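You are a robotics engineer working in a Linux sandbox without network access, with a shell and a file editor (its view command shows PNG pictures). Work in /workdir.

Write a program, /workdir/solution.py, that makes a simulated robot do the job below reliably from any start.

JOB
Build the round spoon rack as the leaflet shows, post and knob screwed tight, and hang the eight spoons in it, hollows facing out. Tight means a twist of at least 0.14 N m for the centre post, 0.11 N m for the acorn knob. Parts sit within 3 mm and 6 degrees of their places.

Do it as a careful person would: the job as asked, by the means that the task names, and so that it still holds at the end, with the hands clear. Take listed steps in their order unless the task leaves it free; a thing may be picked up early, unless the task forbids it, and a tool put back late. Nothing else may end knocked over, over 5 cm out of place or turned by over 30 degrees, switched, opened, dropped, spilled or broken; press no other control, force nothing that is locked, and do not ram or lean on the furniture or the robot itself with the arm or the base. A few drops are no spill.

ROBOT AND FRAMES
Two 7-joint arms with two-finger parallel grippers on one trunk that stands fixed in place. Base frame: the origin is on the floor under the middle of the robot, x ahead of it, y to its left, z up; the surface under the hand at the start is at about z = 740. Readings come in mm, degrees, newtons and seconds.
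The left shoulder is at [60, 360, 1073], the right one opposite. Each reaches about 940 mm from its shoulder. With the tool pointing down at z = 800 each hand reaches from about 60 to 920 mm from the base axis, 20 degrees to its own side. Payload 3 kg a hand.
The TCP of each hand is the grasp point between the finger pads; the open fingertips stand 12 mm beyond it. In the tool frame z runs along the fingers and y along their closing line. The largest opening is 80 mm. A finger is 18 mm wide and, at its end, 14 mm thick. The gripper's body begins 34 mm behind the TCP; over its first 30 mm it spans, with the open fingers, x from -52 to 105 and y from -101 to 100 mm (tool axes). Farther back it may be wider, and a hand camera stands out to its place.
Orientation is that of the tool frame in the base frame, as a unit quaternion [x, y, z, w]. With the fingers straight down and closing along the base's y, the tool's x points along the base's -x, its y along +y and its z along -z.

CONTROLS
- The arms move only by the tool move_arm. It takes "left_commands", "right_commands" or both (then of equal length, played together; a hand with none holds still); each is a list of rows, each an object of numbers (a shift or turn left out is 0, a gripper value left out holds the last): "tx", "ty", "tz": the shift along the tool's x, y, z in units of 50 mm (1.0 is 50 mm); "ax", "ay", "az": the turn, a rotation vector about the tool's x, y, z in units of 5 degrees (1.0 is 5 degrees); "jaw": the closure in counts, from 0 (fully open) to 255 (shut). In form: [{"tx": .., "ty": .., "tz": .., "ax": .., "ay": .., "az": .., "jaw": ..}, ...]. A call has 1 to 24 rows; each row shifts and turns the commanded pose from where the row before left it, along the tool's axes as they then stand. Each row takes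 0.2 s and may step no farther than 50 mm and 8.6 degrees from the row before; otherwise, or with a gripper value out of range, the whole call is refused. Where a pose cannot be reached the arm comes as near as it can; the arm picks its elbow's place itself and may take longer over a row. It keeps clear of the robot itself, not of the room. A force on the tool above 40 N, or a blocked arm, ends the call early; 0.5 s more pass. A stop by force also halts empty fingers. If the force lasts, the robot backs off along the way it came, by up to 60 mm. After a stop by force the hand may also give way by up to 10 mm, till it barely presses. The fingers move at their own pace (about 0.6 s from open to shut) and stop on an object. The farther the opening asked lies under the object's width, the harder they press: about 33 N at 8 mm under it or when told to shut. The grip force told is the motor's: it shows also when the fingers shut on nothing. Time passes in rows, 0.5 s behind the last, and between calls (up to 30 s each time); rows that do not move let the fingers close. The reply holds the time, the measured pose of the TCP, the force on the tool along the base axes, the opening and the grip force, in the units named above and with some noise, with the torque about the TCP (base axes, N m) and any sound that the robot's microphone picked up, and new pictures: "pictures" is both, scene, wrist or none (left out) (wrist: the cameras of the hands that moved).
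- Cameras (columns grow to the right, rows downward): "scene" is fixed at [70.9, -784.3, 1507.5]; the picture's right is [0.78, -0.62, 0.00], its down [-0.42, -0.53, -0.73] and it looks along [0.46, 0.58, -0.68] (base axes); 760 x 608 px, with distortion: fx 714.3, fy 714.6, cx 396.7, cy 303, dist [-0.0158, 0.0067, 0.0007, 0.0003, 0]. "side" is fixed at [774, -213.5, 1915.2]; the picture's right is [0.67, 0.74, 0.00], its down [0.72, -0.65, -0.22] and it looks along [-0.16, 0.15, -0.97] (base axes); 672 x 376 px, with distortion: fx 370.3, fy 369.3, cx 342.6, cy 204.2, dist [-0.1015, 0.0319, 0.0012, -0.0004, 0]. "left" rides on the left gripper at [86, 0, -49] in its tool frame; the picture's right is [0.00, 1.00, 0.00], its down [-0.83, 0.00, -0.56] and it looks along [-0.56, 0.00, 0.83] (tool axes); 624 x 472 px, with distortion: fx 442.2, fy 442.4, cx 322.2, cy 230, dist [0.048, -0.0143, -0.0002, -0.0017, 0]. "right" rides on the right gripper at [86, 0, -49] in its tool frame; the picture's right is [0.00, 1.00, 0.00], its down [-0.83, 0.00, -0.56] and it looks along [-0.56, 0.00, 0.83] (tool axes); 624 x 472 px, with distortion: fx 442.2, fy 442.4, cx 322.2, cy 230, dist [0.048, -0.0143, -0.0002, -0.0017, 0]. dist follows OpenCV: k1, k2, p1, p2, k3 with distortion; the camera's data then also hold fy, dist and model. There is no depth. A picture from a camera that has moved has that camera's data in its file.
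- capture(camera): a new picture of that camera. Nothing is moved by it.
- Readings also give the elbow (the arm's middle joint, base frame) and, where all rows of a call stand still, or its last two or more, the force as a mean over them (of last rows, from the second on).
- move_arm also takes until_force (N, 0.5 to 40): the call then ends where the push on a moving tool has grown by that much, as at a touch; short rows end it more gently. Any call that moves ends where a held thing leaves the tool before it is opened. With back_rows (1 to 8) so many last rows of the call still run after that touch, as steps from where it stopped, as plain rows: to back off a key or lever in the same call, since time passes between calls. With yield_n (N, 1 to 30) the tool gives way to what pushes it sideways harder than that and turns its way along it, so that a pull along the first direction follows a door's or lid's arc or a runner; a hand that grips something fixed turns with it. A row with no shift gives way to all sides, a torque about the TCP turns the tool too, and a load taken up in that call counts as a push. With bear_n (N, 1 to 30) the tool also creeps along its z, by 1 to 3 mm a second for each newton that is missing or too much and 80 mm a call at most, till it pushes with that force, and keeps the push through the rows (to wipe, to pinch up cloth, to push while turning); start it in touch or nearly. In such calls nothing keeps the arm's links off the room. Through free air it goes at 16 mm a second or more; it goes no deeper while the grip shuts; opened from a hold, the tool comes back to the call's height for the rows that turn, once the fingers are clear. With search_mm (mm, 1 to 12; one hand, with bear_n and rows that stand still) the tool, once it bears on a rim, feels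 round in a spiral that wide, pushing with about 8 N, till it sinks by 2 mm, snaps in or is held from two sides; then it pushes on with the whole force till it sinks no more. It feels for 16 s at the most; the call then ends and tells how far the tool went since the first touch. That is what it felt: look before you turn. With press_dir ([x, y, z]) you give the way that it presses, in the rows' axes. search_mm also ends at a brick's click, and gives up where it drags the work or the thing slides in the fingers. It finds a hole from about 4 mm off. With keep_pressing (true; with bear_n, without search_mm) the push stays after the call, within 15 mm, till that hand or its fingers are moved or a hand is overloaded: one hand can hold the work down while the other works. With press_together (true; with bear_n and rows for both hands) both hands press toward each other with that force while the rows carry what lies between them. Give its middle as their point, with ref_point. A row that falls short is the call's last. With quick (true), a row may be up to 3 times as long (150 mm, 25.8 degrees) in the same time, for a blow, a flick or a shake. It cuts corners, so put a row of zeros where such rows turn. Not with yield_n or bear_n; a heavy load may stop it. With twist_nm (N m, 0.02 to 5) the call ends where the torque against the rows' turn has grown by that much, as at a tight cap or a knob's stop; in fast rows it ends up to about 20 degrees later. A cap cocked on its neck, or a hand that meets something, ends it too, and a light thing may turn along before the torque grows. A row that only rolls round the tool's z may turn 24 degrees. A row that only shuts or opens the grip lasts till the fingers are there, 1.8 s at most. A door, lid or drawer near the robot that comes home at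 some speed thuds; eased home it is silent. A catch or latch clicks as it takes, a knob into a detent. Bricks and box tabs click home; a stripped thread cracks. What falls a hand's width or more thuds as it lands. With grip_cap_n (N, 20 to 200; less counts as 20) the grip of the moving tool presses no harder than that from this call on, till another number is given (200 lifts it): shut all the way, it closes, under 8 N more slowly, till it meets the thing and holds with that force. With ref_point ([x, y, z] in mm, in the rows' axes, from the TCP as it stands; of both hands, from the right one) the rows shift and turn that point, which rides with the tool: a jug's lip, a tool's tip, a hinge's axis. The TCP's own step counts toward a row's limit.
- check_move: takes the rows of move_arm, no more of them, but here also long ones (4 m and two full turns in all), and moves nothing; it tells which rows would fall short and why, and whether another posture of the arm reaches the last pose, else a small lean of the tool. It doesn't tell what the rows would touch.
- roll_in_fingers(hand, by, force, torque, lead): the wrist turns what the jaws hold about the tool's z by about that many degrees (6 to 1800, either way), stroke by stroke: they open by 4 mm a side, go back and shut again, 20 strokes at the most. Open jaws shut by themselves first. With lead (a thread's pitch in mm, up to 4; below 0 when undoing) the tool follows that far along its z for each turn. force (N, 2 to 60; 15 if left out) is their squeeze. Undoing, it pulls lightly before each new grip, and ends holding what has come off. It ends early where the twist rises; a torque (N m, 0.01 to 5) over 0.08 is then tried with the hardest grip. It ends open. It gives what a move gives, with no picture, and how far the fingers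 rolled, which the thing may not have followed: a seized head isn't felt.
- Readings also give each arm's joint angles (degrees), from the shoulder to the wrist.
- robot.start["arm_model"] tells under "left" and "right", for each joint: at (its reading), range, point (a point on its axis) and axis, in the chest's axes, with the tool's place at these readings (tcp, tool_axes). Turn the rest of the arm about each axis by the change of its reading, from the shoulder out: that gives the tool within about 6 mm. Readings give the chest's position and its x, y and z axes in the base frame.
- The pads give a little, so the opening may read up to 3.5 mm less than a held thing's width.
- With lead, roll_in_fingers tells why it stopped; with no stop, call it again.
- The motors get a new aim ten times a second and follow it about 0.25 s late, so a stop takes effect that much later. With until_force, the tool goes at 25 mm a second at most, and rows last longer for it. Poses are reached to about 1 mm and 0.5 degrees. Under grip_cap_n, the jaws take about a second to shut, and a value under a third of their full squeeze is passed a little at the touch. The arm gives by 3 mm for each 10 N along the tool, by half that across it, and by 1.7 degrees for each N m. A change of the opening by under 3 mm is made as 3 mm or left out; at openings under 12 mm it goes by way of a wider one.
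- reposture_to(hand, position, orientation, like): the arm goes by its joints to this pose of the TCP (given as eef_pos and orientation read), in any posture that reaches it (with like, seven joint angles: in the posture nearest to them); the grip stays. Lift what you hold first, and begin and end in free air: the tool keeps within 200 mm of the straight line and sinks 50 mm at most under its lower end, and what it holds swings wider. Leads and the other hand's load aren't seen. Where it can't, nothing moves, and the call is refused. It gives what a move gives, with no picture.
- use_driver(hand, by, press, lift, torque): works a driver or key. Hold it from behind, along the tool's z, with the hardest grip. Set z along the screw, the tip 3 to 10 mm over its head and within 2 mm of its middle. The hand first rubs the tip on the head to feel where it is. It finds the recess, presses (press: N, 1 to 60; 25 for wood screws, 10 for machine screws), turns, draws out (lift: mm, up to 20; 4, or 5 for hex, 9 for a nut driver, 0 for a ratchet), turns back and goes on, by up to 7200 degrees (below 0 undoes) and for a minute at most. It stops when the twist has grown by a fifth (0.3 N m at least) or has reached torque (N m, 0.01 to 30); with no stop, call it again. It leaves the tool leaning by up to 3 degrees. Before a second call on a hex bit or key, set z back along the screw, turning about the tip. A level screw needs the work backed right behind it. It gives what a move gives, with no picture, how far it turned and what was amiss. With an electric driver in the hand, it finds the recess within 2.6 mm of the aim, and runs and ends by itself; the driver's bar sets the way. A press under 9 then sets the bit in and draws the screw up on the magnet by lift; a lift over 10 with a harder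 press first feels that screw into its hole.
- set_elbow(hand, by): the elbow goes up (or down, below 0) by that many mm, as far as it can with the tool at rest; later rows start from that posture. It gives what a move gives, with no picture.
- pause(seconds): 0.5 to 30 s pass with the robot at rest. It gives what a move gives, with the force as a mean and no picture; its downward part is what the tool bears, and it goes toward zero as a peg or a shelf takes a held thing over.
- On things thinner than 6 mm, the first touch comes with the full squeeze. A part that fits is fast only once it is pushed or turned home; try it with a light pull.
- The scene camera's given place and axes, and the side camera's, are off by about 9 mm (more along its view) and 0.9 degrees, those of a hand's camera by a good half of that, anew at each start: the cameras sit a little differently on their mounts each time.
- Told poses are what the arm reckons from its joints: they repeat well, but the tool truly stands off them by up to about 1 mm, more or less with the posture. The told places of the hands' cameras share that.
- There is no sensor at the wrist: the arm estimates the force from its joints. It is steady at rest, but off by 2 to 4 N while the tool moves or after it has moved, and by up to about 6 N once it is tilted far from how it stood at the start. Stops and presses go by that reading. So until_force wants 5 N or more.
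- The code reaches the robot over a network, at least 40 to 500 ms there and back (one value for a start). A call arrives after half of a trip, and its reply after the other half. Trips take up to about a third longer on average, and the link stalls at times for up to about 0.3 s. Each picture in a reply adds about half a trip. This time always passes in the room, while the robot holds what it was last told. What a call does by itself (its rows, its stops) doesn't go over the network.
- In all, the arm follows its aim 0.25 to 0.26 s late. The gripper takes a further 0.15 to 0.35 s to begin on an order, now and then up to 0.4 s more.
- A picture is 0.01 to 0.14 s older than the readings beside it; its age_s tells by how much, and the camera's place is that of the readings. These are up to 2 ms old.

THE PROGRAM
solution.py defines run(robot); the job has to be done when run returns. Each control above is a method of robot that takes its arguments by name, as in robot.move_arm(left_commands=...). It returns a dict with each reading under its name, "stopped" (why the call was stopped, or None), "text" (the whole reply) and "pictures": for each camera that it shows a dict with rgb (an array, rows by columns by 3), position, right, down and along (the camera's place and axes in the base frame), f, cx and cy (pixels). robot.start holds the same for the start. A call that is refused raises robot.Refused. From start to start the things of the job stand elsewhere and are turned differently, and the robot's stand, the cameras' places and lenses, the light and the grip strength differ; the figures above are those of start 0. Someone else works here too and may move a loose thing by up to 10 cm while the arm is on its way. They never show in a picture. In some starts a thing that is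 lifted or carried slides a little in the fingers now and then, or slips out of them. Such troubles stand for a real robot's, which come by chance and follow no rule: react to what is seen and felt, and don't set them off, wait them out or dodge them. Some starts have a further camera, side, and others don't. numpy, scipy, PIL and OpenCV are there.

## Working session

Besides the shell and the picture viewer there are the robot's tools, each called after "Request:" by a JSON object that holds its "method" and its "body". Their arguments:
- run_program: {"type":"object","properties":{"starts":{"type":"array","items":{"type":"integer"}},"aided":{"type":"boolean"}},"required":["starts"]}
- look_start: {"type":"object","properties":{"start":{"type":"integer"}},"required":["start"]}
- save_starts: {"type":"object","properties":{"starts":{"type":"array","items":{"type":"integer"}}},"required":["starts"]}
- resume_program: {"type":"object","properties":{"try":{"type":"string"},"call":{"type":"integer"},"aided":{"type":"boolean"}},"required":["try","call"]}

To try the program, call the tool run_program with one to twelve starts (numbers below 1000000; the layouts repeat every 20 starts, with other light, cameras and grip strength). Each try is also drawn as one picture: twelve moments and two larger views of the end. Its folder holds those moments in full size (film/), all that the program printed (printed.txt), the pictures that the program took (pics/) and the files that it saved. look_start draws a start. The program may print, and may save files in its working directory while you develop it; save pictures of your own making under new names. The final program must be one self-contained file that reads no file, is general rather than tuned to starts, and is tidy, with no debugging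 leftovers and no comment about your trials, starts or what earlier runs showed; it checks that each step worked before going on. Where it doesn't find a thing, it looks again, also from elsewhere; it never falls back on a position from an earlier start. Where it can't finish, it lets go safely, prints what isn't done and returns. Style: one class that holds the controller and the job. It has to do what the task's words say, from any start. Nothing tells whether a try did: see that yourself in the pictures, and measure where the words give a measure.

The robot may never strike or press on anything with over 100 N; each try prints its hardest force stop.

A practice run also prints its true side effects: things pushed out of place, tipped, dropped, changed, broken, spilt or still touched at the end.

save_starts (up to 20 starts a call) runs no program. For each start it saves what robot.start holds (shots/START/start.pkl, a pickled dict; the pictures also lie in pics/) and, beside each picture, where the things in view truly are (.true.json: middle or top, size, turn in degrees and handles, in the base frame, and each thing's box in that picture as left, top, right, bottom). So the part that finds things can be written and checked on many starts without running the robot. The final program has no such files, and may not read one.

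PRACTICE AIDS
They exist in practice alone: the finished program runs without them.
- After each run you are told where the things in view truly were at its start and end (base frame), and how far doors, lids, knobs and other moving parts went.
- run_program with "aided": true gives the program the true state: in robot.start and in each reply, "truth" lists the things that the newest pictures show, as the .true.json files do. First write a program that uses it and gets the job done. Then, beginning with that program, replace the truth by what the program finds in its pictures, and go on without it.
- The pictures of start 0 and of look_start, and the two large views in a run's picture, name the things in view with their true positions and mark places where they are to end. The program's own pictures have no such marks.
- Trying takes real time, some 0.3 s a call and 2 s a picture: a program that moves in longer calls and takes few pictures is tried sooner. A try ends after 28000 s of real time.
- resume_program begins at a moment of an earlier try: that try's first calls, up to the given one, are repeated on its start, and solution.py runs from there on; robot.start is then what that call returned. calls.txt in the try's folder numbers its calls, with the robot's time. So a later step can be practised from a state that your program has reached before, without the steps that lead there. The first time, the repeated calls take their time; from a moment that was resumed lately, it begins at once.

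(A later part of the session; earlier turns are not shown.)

```bash
cd /workdir && ls && wc -l src/* && cat mk.sh lg.sh && cat src/00_head.py src/10_geom.py src/15_parts.py
```

```text
__pycache__
ba0.py
bench.py
dry.py
ed.py
endv.py
hov.pkl
hov.py
lay.py
lg.sh
lib1.py
lib2.py
mk.sh
montage.py
o0.txt
o1.txt
off.py
old
pics
pk.py
rect.py
runs
shots
solution.py
src
start0
t.py
t2.py
tools.py
top.txt
tr.py
v
    28 src/00_head.py
   155 src/10_geom.py
   131 src/15_parts.py
   381 src/20_vision.py
   261 src/30_motion.py
   177 src/40_look.py
   294 src/50_hands.py
   399 src/60_job.py
     8 src/x1.py
    27 src/x2.py
     2 src/x3.py
    19 src/x4.py
    34 src/x5.py
     4 src/x6.py
     3 src/x7.py
     6 src/x8.py
    23 src/x_common.py
    96 src/x_dev.py
    17 src/x_survey.py
  2065 total
#!/bin/sh
cd /workdir/src; cat [0-9]*.py "$@" > ../solution.py; cd ..; python3 -m py_compile solution.py
#!/bin/sh
# lg.sh RUN FROM TO [regex]
sed -E "s/ t[0-9.]+ / /; s/\{'until_force': ([0-9.]+)\}/uf\1/; s/, /,/g; s/ +/ /g; s/\. move //" /workdir/runs/$1*/log.txt | awk -v a=$2 -v b=$3 '$1>=a && $1<=b' | grep -E "${4:-.}" | cut -c1-${W:-130}
"""Builds the round spoon rack with two arms and hangs its eight spoons."""
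from contextlib import suppress
from itertools import product
from types import SimpleNamespace as Record

import cv2
import numpy as np
from scipy import ndimage
from scipy.spatial import cKDTree
from scipy.spatial.distance import cdist
from scipy.spatial.transform import Rotation

# Lengths are in mm, angles in degrees, forces in N. A pose is a pair: position, matrix of axes.
X, Y, Z = np.eye(3)
LEFT, RIGHT = HANDS = "left", "right"
OTHER = {LEFT: RIGHT, RIGHT: LEFT}
TABLE = 740.0
WORKSPACE, EXTENT, CELL = np.array([580.0, -30.0, TABLE]), (380, 770), 2

# The hand camera in the tool frame, and the lean of the tool at which it looks straight down.
LENS = np.array([86.0, 0.0, -49.0])
PLUMB = 34.2
STIFFNESS = 1.7
JOINT_COST = np.array([3, 3, 2, 2, 1, 1, 0.5])
# How far from its limits each joint should stay, and how far the elbow may swing out.
JOINT_MARGIN = np.array([25, 25, 25, 10, 25, 25, 25])
ELBOW_SWING = 65.0
LOAD_PLAY = [1, 0.7, 1.5, 1, 3, 2]


# ---------------------------------------------------------------- geometry and the arms

def turn(axis, degrees):
    return Rotation.from_rotvec(np.multiply.outer(degrees, axis), degrees=True).as_matrix()


def unit(vector):
    return vector / np.linalg.norm(vector, axis=-1, keepdims=True)


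def length(vector):
    return np.linalg.norm(vector, axis=-1)


def toward(heading):
    return turn(Z, heading)[..., 0]


def heading_of(vector):
    return np.degrees(np.arctan2(vector[..., 1], vector[..., 0]))


def wrapped(angle, period=360.0):
    return (angle + period / 2) % period - period / 2


def ring(radius, count, first=0.0):
    return radius * toward(first + np.arange(count) * 360.0 / count)


def placed(points, pose):
    return points @ pose[1].T + pose[0]


def chained(frame, pose):
    return placed(pose[0], frame), frame[1] @ pose[1]


def relative(frame, pose):
    return (pose[0] - frame[0]) @ frame[1], frame[1].T @ pose[1]


def tilt_of(axes):
    return np.degrees(np.arccos(np.clip(axes[2, 2], -1, 1)))


def facing(heading, lean=0.0):
    """Tool axes with the fingers down and the camera looking toward the heading.

    A lean of PLUMB points the camera straight down, one of -90 the fingers along the heading.
    """
    return turn(Z, heading) @ turn(Y, lean) @ np.diag([-1.0, 1.0, -1.0])


def viewpoint(target, distance, heading, lean):
    """The tool pose at which the hand camera has the target in the middle of its picture."""
    axes = facing(heading, lean)
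    return target - axes @ (LENS + distance * turn(Y, -PLUMB) @ Z), axes


def rows_of(steps):
    """Rows for steps (shift, turn) in the tool frame, cut to tenths so that no rounding error piles up."""
    steps = np.diff(np.round(np.cumsum(steps, 0), 1), axis=0, prepend=0) / [50, 50, 50, 5, 5, 5]
    return [dict(zip(("tx", "ty", "tz", "ax", "ay", "az"), step)) for step in steps.tolist()]


def read_arm(start, hand):
    """The arm's joints in the base frame, with balls (link, centre, radius) that cover it."""
    model = start["arm_model"][hand]
    chest, frame = np.array(start["chest position"]), np.array(start["chest axes"])
    point, axis = np.array(model["point"]) @ frame + chest, unit(np.array(model["axis"]) @ frame)
    tcp = np.array(model["tcp"]) @ frame + chest
    tool = Rotation.from_matrix((np.array(model["tool_axes"]) @ frame).T).as_matrix()
    fore = axis[4] * np.sign(axis[4] @ (point[4] - point[3]))
    balls = [(2, point[1] + share * (point[2] - point[1]), 70) for share in (0.5, 0.75, 1)]
    balls += [(4, point[4] - back * fore, 62) for back in (384, 320, 260, 200)]
    for side in (-1, 1):
        balls.append((2, point[3] + side * 45 * axis[3], 65))
        balls += [(4, point[4] - back * fore + side * out * axis[5], radius)
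                  for back, out, radius in ((150, 45, 55), (80, 72, 50), (0, 72, 58))]
    balls.append((5, point[4], 55))
    balls += [(5, tcp - back * tool[:, 2], 50) for back in (190, 240)]
    across = np.linspace(-82, 82, 9)
    hand_balls = [(0, y, -55, 22) for y in across] + [(x, y, -78, 22) for x in (-10, 10) for y in across]
    hand_balls += [(0, 0, -130, 48), (0, -62, -128, 32), (0, 62, -128, 32), (-36, 0, -58, 22), (-36, 0, -80, 22),
                   (93, 0, -59, 21), (68, 0, -80, 12), (46, 0, -97, 12)]
    balls += [(6, tcp + tool @ ball[:3], ball[3]) for ball in hand_balls]
    link, centre, radius = map(np.array, zip(*balls))
    low, high = np.array(model["range"]).T
    return Record(at=np.array(model["at"]), low=low, high=high, point=point, axis=axis, tcp=tcp, tool=tool,
                  link=link, centre=centre, radius=radius)


def link_moves(arm, postures):
    """How each of the seven links is turned and shifted in each posture, against the model."""
    axes, shift, moves = np.eye(3), np.zeros(3), []
    for joint in range(7):
        step = turn(arm.axis[joint], postures[:, joint] - arm.at[joint])
        shift = shift + (axes @ (arm.point[joint] - step @ arm.point[joint])[..., None])[..., 0]
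        axes = axes @ step
        moves.append((axes, shift))
    return (np.stack(part, 1) for part in zip(*moves))


def tool_poses(arm, postures):
    axes, shift = link_moves(arm, postures)
    return axes[:, 6] @ arm.tcp + shift[:, 6], axes[:, 6] @ arm.tool


def body_balls(arm, postures, extra=()):
    """Centres (posture, ball, xyz) and radii of the arm's balls and of more in the tool frame."""
    extra = np.reshape(extra, (-1, 4))
    link = np.r_[arm.link, np.full(len(extra), 6)]
    centre = np.r_[arm.centre, arm.tcp + extra[:, :3] @ arm.tool.T]
    axes, shift = link_moves(arm, postures)
    return (axes[:, link] @ centre[..., None])[..., 0] + shift[:, link], np.r_[arm.radius, extra[:, 3]]


def solve_postures(arm, positions, orientations, postures, steps, ease=0.0):
    """Damped least squares from the given postures; ease draws the joints off their limits."""
    middle, half = (arm.low + arm.high) / 2, (arm.high - arm.low) / 2
    for step in range(steps + 1):
        axes, shift = link_moves(arm, postures)
        tcp = axes[:, 6] @ arm.tcp + shift[:, 6]
        twist = Rotation.from_matrix(orientations @ (axes[:, 6] @ arm.tool).swapaxes(1, 2)).as_rotvec()
        error = np.c_[(positions - tcp) / 300, twist]
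        if step == steps:
            return postures, 300 * length(error)
        joints = (axes @ arm.axis[..., None])[..., 0]
        levers = tcp[:, None] - (axes @ arm.point[..., None])[..., 0] - shift
        gain = np.concatenate([np.cross(joints, levers) / 300, joints], 2)
        inverse = gain @ np.linalg.inv(gain.swapaxes(1, 2) @ gain + 1e-3 * np.eye(6))
        change = inverse @ error[..., None]
        if ease and step < steps - 6:
            used = (postures - middle) / half
            wish = -ease * (3 * used ** 7 * [1, 1, 1, 0.1, 1, 1, 1] + 0.15 * used * [1, 0, 1, 0, 1, 0, 0])[..., None]
            change += wish - inverse @ (gain.swapaxes(1, 2) @ wish)
        change *= np.minimum(1, 0.4 / (np.abs(change).max(1, keepdims=True) + 1e-9))
        postures = np.clip(postures + np.degrees(change[..., 0]), arm.low, arm.high)


def box(centre, half, axes=np.eye(3), rounding=0.0):
    return Record(centre=np.array(centre, float), half=np.array(half, float), axes=axes, rounding=rounding)


def drum(place, radius, bottom, top):
    return box([place[0], place[1], (bottom + top) / 2], [0, 0, (top - bottom) / 2], rounding=radius)


def distance_to(solid, points):
    beyond = np.abs((points - solid.centre) @ solid.axes) - solid.half
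    around = length(np.maximum(beyond[..., :2], 0)) - solid.rounding
    return np.hypot(np.maximum(around, 0), np.maximum(beyond[..., 2], 0))


# ---------------------------------------------------------------- the parts, each with z along its axis

def turned(*profile):
    """Convex pieces of a turned part from (height, radius) pairs."""
    rings = [ring(radius, 48 if radius > 20 else 24) + height * Z for height, radius in profile]
    return [np.r_[low, high] for low, high in zip(rings, rings[1:])]


def brick(xs, ys, zs):
    return np.array(list(product(xs, ys, zs)), float)


def standing(headings=(0,)):
    return [(TABLE, turn(Z, heading)) for heading in headings]


def lying(height, headings=(0,), dip=0.0, roll=0.0):
    return [(TABLE + height, turn(Z, heading) @ turn(Y, 90 + dip) @ turn(Z, roll)) for heading in headings]


def part(name, pieces, shade, rests, bulk=(), count=1, marks=(), mark=None, upper=None, lower=None, step=1):
    """A kind of part.

    rests are the ways in which it may lie on the table, and bulk the cylinders (from, to, radius) that
    cover it. marks are small spots of another hue; mark gives the way the hue differs and their radius.
    upper and lower tell where (place on its axis, width) it is held when upright and when lying.
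    It fits its place again after each turn by step.
    """
    points = np.concatenate(pieces)
    spread = length(points[:, :2])
    return Record(name=name, pieces=pieces, shade=shade, rests=rests, bulk=bulk, count=count,
                  marks=np.reshape(marks, (-1, 3)), mark=mark, upper=upper, lower=lower, step=step,
                  middle=np.average(points, 0, spread ** 2), radius=spread.max(), height=points[:, 2].max())


TRAY, WHEEL_HEIGHT, STUD_LENGTH = 17.5, 125.0, 34.0
NAIL, DIAMOND = (-1, 2.2), (1, 2.1)
HALF_SPINDLE = [(0, 2.5), (1.5, 3.5), (10, 3.5), (10, 6.6), (13, 6.6), (15.5, 4.8), (18, 5.9), (21.5, 4.4), (29, 6.4),
                (34, 4.8), (36.8, 6.9)]
BOWL = np.concatenate([ring(1, 32) @ np.array([[0, 18, 0], [0, 0, 27.5], [0, 0, 0]]) * size + [depth, 0, 128.5]
                       for depth, size in ((3, 1), (0, 0.96), (-4, 0.78), (-7, 0.4))])

FOOT = part("foot", turned((0, 65), (8, 65), (14, 50), (26, 21), (36, 11), (68, 17.5), (98, 10), (111, 9), (120, 22),
                           (125, 22), (125, 3.9), (157, 3.9), (159, 2.7)),
            "solid", [standing()], [(0, 30, 65), (30, 159, 22)])
WHEEL = part("wheel", turned((0, 96), (12, 96)), "red", [standing()], [(0, 12, 98), (12, 26, 18)],
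             marks=np.r_[ring(32, 16), ring(66, 16), ring(82, 8, 22.5)] + 12 * Z, mark=NAIL, upper=(26, 36))
CROWN = part("crown", turned((0, 61), (10, 61)), "red", [standing()], [(0, 10, 63), (10, 22, 18)],
             marks=ring(32, 16) + 10 * Z, mark=NAIL, upper=(23.8, 36), step=45)
POST = part("post", turned((0, 14), (10, 14), (15, 10.8), (21, 13), (27, 10.8), (32, 14), (42, 14),
                           (42, 3.7), (69, 3.7), (72, 2.2)),
            "wood", [lying(14, range(0, 360, 10)), standing()], [(0, 72, 14)], upper=(43, 28), lower=(6, 28))
KNOB = part("knob", turned((0, 14), (14, 14), (17.5, 8.5), (23, 11.3), (27, 12), (31, 10.3), (40, 2)),
            "wood", [lying(16, range(0, 360, 15), dip=8), standing()], [(0, 40, 14)], upper=(16, 28), lower=(3, 28))
SPINDLE = part("spindle", turned(*HALF_SPINDLE, *[(76 - z, r) for z, r in HALF_SPINDLE[::-1]]),
               "pale", [lying(6.5, range(-120, 60, 6)), standing()], [(0, 76, 6.5)], 8, upper=(66, 13), lower=(18, 13))
# A spoon's origin is the end of its handle, and its hollow faces along x.
SPOON = part("spoon", [brick((-2.7, 2.7), (-5.4, 5.4), (0.8, 102)), brick((-4.2, 4.2), (-8.8, 8.8), (92, 97)), BOWL],
             "pale", [lying(TRAY, range(0, 360, 5), roll=180)], [(0, 100, 7), (105, 156, 18)], 8,
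             [(3, 0, z) for z in (26, 38, 50, 62)], DIAMOND, upper=(133.5, 36), lower=(70, 11), step=360)
# The ways (height of the origin, axes) in which a spoon lies on a tray or on the table, with its hollow up or
# down, and a spindle on the table, on the block or on the mounted wheel.
ON_WHEEL = lying(WHEEL_HEIGHT + 18.5, range(0, 180, 6))
BEDS = {"spoon": lying(TRAY, roll=180) + lying(2.7, dip=-2.7, roll=180) + lying(3.5),
        "spindle": lying(6.5) + lying(22.5) + ON_WHEEL[:1]}
# Further places (on the axis, width) by which a lying part can be drawn out of a narrow spot.
HOLDS = {"spoon": [(15, 11), (128, 36)], "spindle": [(38, 13), (58, 13)], "post": [(36, 28)], "knob": []}
BLOCK = part("block", [brick((-82, 82), (-40, 40), (0, 16))], "wood", [standing(range(0, 180, 6))], [(0, 16, 42)])
LEAFLET_EDGE = part("leaflet", [brick((0, 40), (-213, 213), (0, 1))], "solid", [standing(range(-40, 41, 3))])

# The nails that show once the crown is on.
CAGE = part("cage", WHEEL.pieces, "red", [], marks=np.r_[CROWN.marks + 68 * Z, WHEEL.marks[16:]], mark=NAIL)

KINDS = WHEEL, CROWN, FOOT, BLOCK, SPOON, POST, KNOB, SPINDLE

BLOCK_HOLES = brick((-63, -21, 21, 63), (-22, 22), (6,))
# How far from the rack's axis a thing has to lie for a hand to get down to it beside the wheel.
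HAND_ROOM = 205.0
TENON, HANDLE, THREAD = 10.0, 92.0, 8.0
# The pitch of each thread and the angle through which it runs to its stop.
THREADS = {"post": (2.0, 1440.0), "knob": (1.25, 2160.0)}
FIRST_STROKE, TWIST = 260.0, 15.0
# Where the parts belong, in the frame of the wheel on its foot.
SEATS = {"foot": [(-WHEEL_HEIGHT * Z, np.eye(3))], "wheel": [(0 * Z, np.eye(3))], "post": [(26 * Z, np.eye(3))],
         "crown": [(68 * Z, np.eye(3))], "knob": [(90 * Z, np.eye(3))],
         "spindle": [(spoke + (12 - TENON) * Z, np.eye(3)) for spoke in ring(50, 8, 22.5)],
         "spoon": [(spoke + (12 - HANDLE) * Z, turn(Z, heading_of(spoke))) for spoke in ring(82, 8)]}
# Level discs (height over the wheel's seat, radius) that hide from a camera what the rack hides.
RACK_DISCS = (-90, 25), (-60, 20), (-30, 20), (0, 100), (12, 100), (45, 90), (80, 85)
# Where a spoon may be brought before it goes over its slot, in the frame of its seat, best first.
GATES = np.array([[45, 0, HANDLE + 40], [0, 0, HANDLE + 70], [45, 0, HANDLE + 20]])
# How the hand may lean to take a lying part; a part that is to be passed on leaves room for less.
PASSING_LEANS, MOVING_LEANS = (0, -12, 10, -24), (0, 14, -14, 28, -26, 40, 48, 62)
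# A part has entered its place once no more than this share of the way in is left.
ENTERED = 0.6
# The spots around a measured place at which a part is tried, in turn.
TRIALS = np.r_[np.zeros((2, 3)), ring(1.3, 2), ring(1.3, 2, 90), ring(2.0, 4, 45)]


def solids_of(shape, pose):
    return [box(placed((low + high) / 2 * Z, pose), [45 * (shape is BLOCK), 0, (high - low) / 2], pose[1], radius)
            for low, high, radius in shape.bulk]


def balls_of(shape, pose):
    return [(*placed(spoke + z * Z, pose), min(radius, 18)) for low, high, radius in shape.bulk
            for z in np.linspace(low + 6, high - 6, 1 + int((high - low) / 18))
            for spoke in (ring(radius - 18, 16) if radius > 18 else np.zeros((1, 3)))]


def holds_of(shape, pose):
    """The ways (hold, skew of the jaws) to take a part that is only to be moved, best first."""
    if is_upright(pose):
        return [(shape.upper, 0)]
    holds = [shape.lower] + HOLDS[shape.name]
    by_ends = [((shape.height / 2, shape.height), 90)] * (shape is POST or shape is SPINDLE)
    return [(hold, 0) for hold in holds] + by_ends + [(hold, skew) for skew in (22, -22, 42, -42) for hold in holds]


def opening_for(width, skew):
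    return min(80, width + (11 if width < 20 else 18) + 18 * bool(skew))


def is_upright(pose):
    return pose[1][2, 2] > 0.8


def bearing(pose):
    return heading_of(pose[1][:, 0 if is_upright(pose) else 2])
```

```bash
cd /workdir && cat src/20_vision.py
```

```text
# ---------------------------------------------------------------- pictures

def ramp(value, low, high):
    return np.clip((value - low) / (high - low), 0, 1)


def table_colour(pictures):
    """The colour of the table top: the bluest large area of the pictures."""
    colours = np.concatenate([cv2.blur(p["rgb"], (5, 5))[::6, ::6].reshape(-1, 3) for p in pictures]) + 4.0
    blueness = colours[:, 2] / colours[:, 0]
    return np.median(colours[blueness > np.percentile(blueness, 60)], 0)


def place_camera(picture, mount):
    """The camera of a picture; mount (shift and turn in its own axes) corrects the told place."""
    axes = Rotation.from_matrix(np.array([picture["right"], picture["down"], picture["along"]]).T).as_matrix()
    matrix = np.array([[picture["f"], 0, picture["cx"]], [0, picture["fy"], picture["cy"]], [0, 0, 1]])
    return Record(picture=picture, matrix=matrix, dist=np.array(picture["dist"], float),
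                  position=picture["position"] + axes @ mount[:3], axes=axes @ turn(mount[3:], 1))


def read_view(picture, mount, table, rack=None):
    """A camera with its picture's colours, taken against the table's, down to the fingertips."""
    view = place_camera(picture, mount)
    view.screens = [(rack[0] + height * Z, radius) for height, radius in RACK_DISCS] if rack else []
    told = place_camera(picture, np.zeros(6))
    tool = told.axes @ np.array([Y, -X, Z]) @ turn(Y, PLUMB)
    rows = int(project(view, told.position + tool @ ([9, 0, 12] - LENS))[1]) - 6
    colour = ((cv2.GaussianBlur(picture["rgb"].astype(np.float32), (0, 0), 0.8) + 4) / table)[:rows]
    bare = colour[..., 0] < 1.17 * colour[..., 2]
    if bare.mean() > 0.15:
        colour /= np.median(colour[bare][::7], 0)
    red, green, blue = np.log(colour).transpose(2, 0, 1)
    wood, hue = ramp(red - blue, 0.5, 0.7), red - 2 * green + blue
    view.colour = colour.astype(np.float32)
    view.shades = {name: shade.astype(np.float32) for name, shade in dict(
        wood=wood, red=wood * ramp(hue, 0.02, 0.1), pale=wood * ramp(hue, 0.15, 0.05) * ramp(red, -0.15, 0.15),
        table=ramp(red - blue, 0.3, 0.15), solid=ramp(red - blue, 0.15, 0.3)).items()}
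    return view


def project(view, points):
    local = (points - view.position) @ view.axes
    x, y = np.moveaxis(local[..., :2] / np.maximum(local[..., 2:], 1), -1, 0)
    k1, k2, p1, p2, _ = view.dist
    r2 = np.minimum(x * x + y * y, 2)
    swell = 1 + k1 * r2 + k2 * r2 * r2
    bent = np.stack([x * swell + 2 * p1 * x * y + p2 * (r2 + 2 * x * x),
                     y * swell + 2 * p2 * x * y + p1 * (r2 + 2 * y * y)], -1)
    return bent * np.diag(view.matrix)[:2] + view.matrix[:2, 2]


def on_level(view, pixels, height):
    """Where the rays through pixels meet a level plane."""
    if not len(pixels):
        return np.zeros((0, 3))
    flat = cv2.undistortPoints(np.array(pixels, float).reshape(-1, 1, 2), view.matrix, view.dist)[:, 0]
    rays = np.c_[flat, np.ones(len(flat))] @ view.axes.T
    return view.position + rays * ((height - view.position[2]) / rays[:, 2:])


def pixels_per_mm(view, points):
    return view.matrix[0, 0] / np.maximum((points - view.position) @ view.axes[:, 2], 30)


def in_sight(view, pixels, margin=3):
    return np.all((pixels >= margin) & (pixels < np.array(view.colour.shape[1::-1]) - margin), -1)


def screened(view, points):
    """Whether the rack stands between the camera and each of the points on the table."""
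    rays = view.position - points
    return sum((length(points + rays * (centre[2] - points[..., 2:]) / rays[..., 2:] - centre) < radius
                for centre, radius in view.screens), np.zeros(points.shape[:-1])) > 0


def sample(image, pixels):
    grid = np.float32(pixels).reshape(len(pixels), -1, 2)
    values = cv2.remap(image, grid, None, cv2.INTER_LINEAR, borderMode=cv2.BORDER_REPLICATE)
    return values.reshape(pixels.shape[:-1] + image.shape[2:])


def disc(radius):
    return cv2.getStructuringElement(cv2.MORPH_ELLIPSE, (2 * int(radius) + 1,) * 2)


# ---------------------------------------------------------------- finding parts

def level_grid(middle, height, reach, cell):
    steps = [np.arange(-extent, extent + cell, cell) for extent in np.broadcast_to(reach, 2)]
    return np.stack(np.broadcast_arrays(middle[0] + steps[0][:, None], middle[1] + steps[1], height), -1)


GROUND = level_grid(WORKSPACE, TABLE, EXTENT, CELL)


def level_maps(views, places):
    """The shades at the places of a level grid, each from the view that sees it most steeply."""
    slant = np.full(places.shape[:2], 1.5)
    maps = {name: np.zeros(slant.shape, np.float32) for name in views[0].shades}
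    for view in views:
        pixels, rays = project(view, places), view.position - places
        own = length(rays[..., :2]) / np.abs(rays[..., 2])
        better = in_sight(view, pixels) & (own < slant) & ~screened(view, places)
        slant[better] = own[better]
        for name, shade in view.shades.items():
            maps[name][better] = sample(shade, pixels)[better]
    return maps


def candidates(shape, views, rests, middle, reach, taken=()):
    """Poses around the middle, outside the taken solids, in which the part's shape from above matches the views."""
    cell = 2.0 if shape.radius < 20 else 3.0
    level = placed(shape.middle, (rests[0][0] * Z, rests[0][1]))[2]
    size = int(max(length(((piece - shape.middle) @ rests[0][1].T)[:, :2]).max() for piece in shape.pieces) / cell) + 6
    places = level_grid(middle, level, np.add(reach, size * cell), cell)
    maps = level_maps(views, places)
    own = maps[shape.shade]
    around = maps["table"] + 0.6 * np.maximum(1 - maps["table"] - own, 0)
    places, found = places[size:-size, size:-size], []
    best, chosen = np.zeros(places.shape[:2]), np.zeros(places.shape[:2], int)
    for number, (_, axes) in enumerate(rests):
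        inside = np.zeros((2 * size + 1,) * 2, np.uint8)
        for piece in shape.pieces:
            corners = np.int32(16 * (((piece - shape.middle) @ axes.T)[:, 1::-1] / cell + size))
            cv2.fillConvexPoly(inside, cv2.convexHull(corners), 1, shift=4)
        band = cv2.dilate(inside, disc(3)) - inside
        inside -= cv2.erode(inside, disc(8))
        score = sum(cv2.matchTemplate(shade, np.float32(mask / mask.sum()), cv2.TM_CCORR)
                    for shade, mask in ((own, inside), (around, band))) - 1
        chosen[score > best] = number
        best = np.maximum(best, score)
    for solid, above in product(taken, (0, 10)):
        best[distance_to(solid, places + above * Z) < (14 if shape is SPINDLE and solid.rounding < 20 else 3)] = 0
    while best.max() > 0.25 and len(found) < shape.count + 6:
        peak = np.unravel_index(best.argmax(), best.shape)
        axes = rests[chosen[peak]][1]
        found.append((places[peak] - axes @ shape.middle, axes))
        best[length(places - places[peak]) < min(2 * shape.radius, 100) + 4] = 0
    return found


def spots(view, mark, scale):
    """Pixels of the spots that look like a mark at so many pixels a mm."""
    sign, radius = mark[0], mark[1] * scale
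    colour = cv2.GaussianBlur(view.colour, (0, 0), max(0.4, radius / 5))
    hue = sign * (colour @ np.float32([1, -2, 1])) / cv2.GaussianBlur(colour.mean(2), (0, 0), 2 * radius)
    lift = cv2.morphologyEx(hue, cv2.MORPH_TOPHAT, disc(1.7 * radius + 1))
    peak = cv2.dilate(lift, disc(2 * radius))
    mask = ndimage.binary_fill_holes((lift > 0.45 * peak) & (peak > 0.2))
    _, _, stats, centres = cv2.connectedComponentsWithStats(np.uint8(mask))
    wide, high, area = stats[:, 2:].T
    fitting = (area > 0.6 * radius ** 2) & (area < 9 * radius ** 2) & (area > 0.42 * wide * high)
    return centres[fitting & in_sight(view, centres, 1.3 * radius)]


def nail_pattern(shape, view, height, near, within):
    """The level pose of a wheel that most of the nails in a view agree on, or None."""
    level = shape.marks[shape.marks[:, 2] == shape.marks[0, 2]]
    top = np.r_[near[:2], height + level[0, 2]]
    seen = on_level(view, spots(view, shape.mark, pixels_per_mm(view, top)), top[2])[:, :2]
    best = 5, None
    for heading in np.arange(0, 45, 1.5):
        votes = (seen[:, None] - (level @ turn(Z, heading).T)[:, :2]).reshape(-1, 2)
        votes = votes[length(votes - near[:2]) < within]
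        if len(votes):
            backing = cKDTree(votes).query_ball_point(votes, 2.2, return_length=True)
            if backing.max() > best[0]:
                best = backing.max(), (np.r_[votes[backing.argmax()], height], turn(Z, heading))
    return best[1]


def mark_ties(shape, pose, view, gate):
    """Marks of the part, and the pixels of spots within the gate (mm) of where they should show."""
    points = placed(shape.marks, pose)
    pixels, scale = project(view, points), pixels_per_mm(view, points)
    shown = in_sight(view, pixels, 4) & ((view.position - points) @ pose[1][:, 2 if shape.mark is NAIL else 0] > 0)
    seen = spots(view, shape.mark, np.median(scale[shown])) if shown.any() else []
    if not len(seen):
        return np.zeros((0, 3)), np.zeros((0, 2))
    gaps = cdist(pixels, seen)
    tied = shown & (gaps.min(1) < gate * scale + 0.5) & (gaps.argmin(0)[gaps.argmin(1)] == np.arange(len(pixels)))
    return shape.marks[tied], seen[gaps.argmin(1)[tied]]


def outline(shape, pose, view):
    """Points of the part that lie on its outline in a view, with their pixels and outward normals."""
    found, walls = [], []
    for piece in shape.pieces:
        pixels = project(view, placed(piece, pose))
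        order = cv2.convexHull(np.float32(pixels), returnPoints=False)[:, 0]
        sides = np.roll(pixels[order], -1, 0) - pixels[order]
        normals = sides[:, ::-1] * [1, -1] / (length(sides)[:, None] + 1e-9)
        walls.append((normals, (normals * pixels[order]).sum(1)))
        ends = np.r_[0, np.cumsum(length(sides))]
        side, share = np.divmod(np.interp(np.arange(1, min(ends[-1], 6000), 3), ends, np.arange(len(ends))), 1)
        side, share = side.astype(int), share[:, None]
        found.append(np.c_[piece[order[side]] * (1 - share) + piece[np.roll(order, -1)[side]] * share, normals[side]])
    points, normals = np.hsplit(np.concatenate(found), [3])
    pixels = project(view, placed(points, pose))
    keep = in_sight(view, pixels, 5)
    for wall, offset in walls:
        keep &= ((pixels + normals) @ wall.T > offset).any(1)
    return points[keep], pixels[keep], normals[keep]


def edge_ties(shape, pose, view, gate):
    """Outline points with their normals and the pixel of the part's edge within the gate (mm) of each."""
    points, pixels, normals = outline(shape, pose, view)
    if not len(points):
        return points, normals, pixels, np.zeros(0)
    reach = max(2.5, gate * np.median(pixels_per_mm(view, placed(points, pose))))
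    steps = np.arange(-reach - 2, reach + 2.1, 0.5)
    across = pixels[:, None] + normals[:, None] * steps[:, None]
    colour, shade = sample(view.colour, across), sample(view.shades[shape.shade], across)
    if shape.shade == "wood":
        shade = (shade + sample(view.shades["solid"], across)) / 2
    change = (colour[:, 5:-3] - colour[:, 3:-5]) / colour.mean((1, 2), keepdims=True)
    change = length(change - 0.7 * change.mean(2, keepdims=True))
    # A spindle may stand before its block, which has nearly the same shade.
    beyond = (2 if shape is SPINDLE else 1.2) - shade[:, 8:]
    likely = change * (0.2 + shade[:, :-8]) * beyond / (1 + (steps[4:-4] / reach) ** 2)
    best = steps[4:-4][likely.argmax(1)]
    weight = (change * (np.abs(steps[4:-4] - best[:, None]) < 1.6)) ** 2 + 1e-12
    offset = (weight * steps[4:-4]).sum(1) / weight.sum(1)
    return points, normals, pixels + normals * offset[:, None], ramp(likely.max(1), 0.01, 0.05)


def adjust(misses, change, scale, trust=1.0):
    """Robust least squares for unknowns that are each expected within about 1 of zero."""
    for _ in range(4):
        miss = misses(change)
        gain = (np.array([misses(change + step) for step in 1e-3 * np.eye(len(change))]) - miss) * 1e3
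        weighed = gain * trust / (1 + (miss / scale) ** 2)
        change = change - np.linalg.solve(weighed @ gain.T + 0.2 * np.eye(len(change)), weighed @ miss + 0.2 * change)
    return change


def nudged(pose, change, frame):
    """The pose after a shift along the frame's axes and a turn about them."""
    swing = turn(frame[1] @ change[3:], 1)
    return frame[0] + frame[1] @ change[:3] + swing @ (pose[0] - frame[0]), swing @ pose[1]


def fit(shape, pose, views, play, frame=None, gate=4.0):
    """Moves a pose till the part's marks and outline lie on those in the views.

    play tells how far it may be off, as shifts and turns in the frame. Gives the pose, the number
    of marks that were met and the share of the outline that was.
    """
    def misses(change):
        at = nudged(pose, change * play, frame)
        return np.concatenate(
            [(project(view, placed(points, at)) - pixels).ravel() for view, points, pixels in marks] +
            [((project(view, placed(points, at)) - pixels) * normals).sum(1)
             for view, points, normals, pixels, _ in lines])

    frame, change = frame or (placed(shape.middle, pose), np.eye(3)), np.zeros(6)
    for width in (gate, gate / 2, min(gate / 2, 1.5), 1.0):
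        now = nudged(pose, change * play, frame)
        marks = [(view, *mark_ties(shape, now, view, width)) for view in views]
        lines = [(view, *edge_ties(shape, now, view, width)) for view in views if shape.mark is not NAIL]
        count = 2 * sum(len(tie[1]) for tie in marks)
        sure = np.concatenate([line[4] for line in lines] + [[]])
        scale = np.mean([pixels_per_mm(view, placed(shape.middle, now)) for view in views])
        trust = np.r_[np.ones(count), sure * 25 * len(views) / (len(sure) + 50)]
        change = adjust(misses, change, 0.5 + 0.25 * width * scale, trust)
    miss = np.abs(misses(change))
    return Record(pose=nudged(pose, change * play, frame), marks=(length(miss[:count].reshape(-1, 2)) < 2).sum(),
                  outline=(sure * (miss[count:] < 0.8 + 0.3 * scale)).sum() / (len(sure) + 5))


def worth(match):
    return match.outline + match.marks / 10


def convincing(shape, match, nails=6):
    """Whether a fit shows the part; pale parts on the table are easily taken for each other."""
    if shape.mark is NAIL:
        return match.marks >= nails
    raised = is_upright(match.pose) and match.pose[0][2] > TABLE + 3
    return match.outline > (0.45 if shape.shade != "pale" or raised else 0.68 if shape is SPOON else 0.75)


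def hole_darkness(shape, pose, view):
    """How much less red a wheel is at the places of its holes than between them."""
    spokes = ring(50, 16, 22.5)[:, None] + ring(1.5, 6) + shape.marks[0, 2] * Z
    red = sample(view.colour[..., 0], project(view, placed(spokes, pose))).mean(1)
    return 1 - np.median(red[::2]) / np.median(red[1::2])


def match_lying(shape, pose, view, slack):
    """Fits a spoon or spindle in each of the ways in which it may rest, or else freely, as one that lies across things."""
    def judged(guess, play, rank):
        match = fit(shape, guess, [view], play, gate=5)
        match.worth = worth(match) - 0.2 * (close and shape is SPOON and guess[1][2, 0] > 0) - rank / 25
        return match

    along, matches = 0.64 * shape.height, []
    point = placed(along * Z, pose)
    close = pixels_per_mm(view, point) > 1.5
    for rank, (height, axes) in enumerate(bed for bed in BEDS[shape.name] if abs(bed[0] - point[2]) < 70):
        axes = turn(Z, bearing(pose)) @ axes
        level = height + along * axes[2, 2]
        place = np.r_[point[:2], level] if close else on_level(view, project(view, point), level)[0]
        matches.append(judged((place - along * axes[:, 2], axes), [6, 6, slack, slack / 4, slack / 4, 5], rank * (1 if close else 3)))
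    best = max(matches, key=lambda match: match.worth)
    if 0.3 < best.outline < (0.8 if close else 0.75):
        matches += [judged(guess, [6, 6, 8, 5, 5, 5], 4) for guess in (best.pose, pose)]
    return max(matches, key=lambda match: match.worth)


def match_on_table(shape, pose, view, slack=0.0):
    """Fits a part that rests on the table near a pose; slack is how far the camera may be off."""
    if shape.name in BEDS and not is_upright(pose):
        return match_lying(shape, pose, view, slack)
    if shape.mark is NAIL:
        pose = nail_pattern(shape, view, pose[0][2], pose[0], 25) or pose
        matches = [fit(shape, (pose[0], pose[1] @ turn(Z, half)), [view], [3, 3, slack, 0, 0, 3]) for half in (0, 22.5)]
        return max(matches, key=lambda match: match.marks + 3 * hole_darkness(shape, match.pose, view))
    return fit(shape, pose, [view], [6, 6, slack, 0, 0, 10 * (shape is BLOCK or not is_upright(pose))], gate=6)


def match_nearby(shape, pose, view):
    """The best fit of a part that may lie some mm off the pose."""
    matches = []
    for shift in np.r_[[0 * Z], ring(8, 6)]:
        matches.append(match_on_table(shape, (pose[0] + shift, pose[1]), view))
        if shape.mark is NAIL or worth(matches[-1]) > 0.75 + len(shape.marks) / 10:
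            break
    return max(matches, key=worth)


def match_in_views(shape, pose, views, slack):
    """Fits a part in the view that has it nearest to its middle, or in the next if that goes badly."""
    def off_middle(view):
        return np.abs(2 * project(view, axis) / view.colour.shape[1::-1] - 1).max() + 2 * screened(view, axis).mean()

    axis, matches = placed(np.linspace(0 * Z, shape.height * Z, 5), pose), []
    for view in sorted(views, key=off_middle)[:2]:
        matches.append(match_on_table(shape, pose, view, slack))
        if matches[-1].outline > 0.85 or matches[-1].marks > 20:
            break
    return max(matches, key=worth)


def recognise(shape, poses, views, slack=0.0):
    """Of guessed poses on the table, those that the views bear out, made exact, best first."""
    found = []
    for match in sorted((match_in_views(shape, pose, views, slack) for pose in poses), key=worth, reverse=True):
        gaps = [length(placed(shape.middle, match.pose) - placed(shape.middle, other)) for other in found]
        if convincing(shape, match) and min(gaps, default=np.inf) > 1.6 * shape.radius:
            found.append(match.pose)
    return found


def alike(shape, pose, other):
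    """A wheel's pose turned by whole steps till it is most like the other."""
    steps = np.round(heading_of((pose[1].T @ other[1])[:, 0]) / 45) if shape.mark is NAIL else 0
    return pose[0], pose[1] @ turn(Z, 45 * steps)


def calibrate(shape, poses, sightings, play):
    """The camera's mount from pictures of marks. A sighting is a view and the poses as they seem in it."""
    ties = [(view.picture, number, *mark_ties(shape, pose, view, 1.5))
            for view, seeming in sightings for number, pose in enumerate(seeming) if pose]
    plays = np.array([[5, 5, 12, 1, 1, 1]] + [play] * len(poses))

    def misses(change):
        mount, *nudges = change.reshape(-1, 6) * plays
        moved = [nudged(pose, nudge, (placed(shape.middle, pose), np.eye(3))) for pose, nudge in zip(poses, nudges)]
        return np.concatenate([(project(place_camera(picture, mount), placed(points, moved[number])) - pixels).ravel()
                               for picture, number, points, pixels in ties] + [[0]])

    change = np.zeros(plays.size)
    for scale in (30, 4, 1):
        change = adjust(misses, change, scale)
    miss = np.abs(misses(change))
    return Record(mount=change[:6] * plays[0], met=(miss < 1.5).sum() // 2, share=(miss < 1.5).mean())
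```

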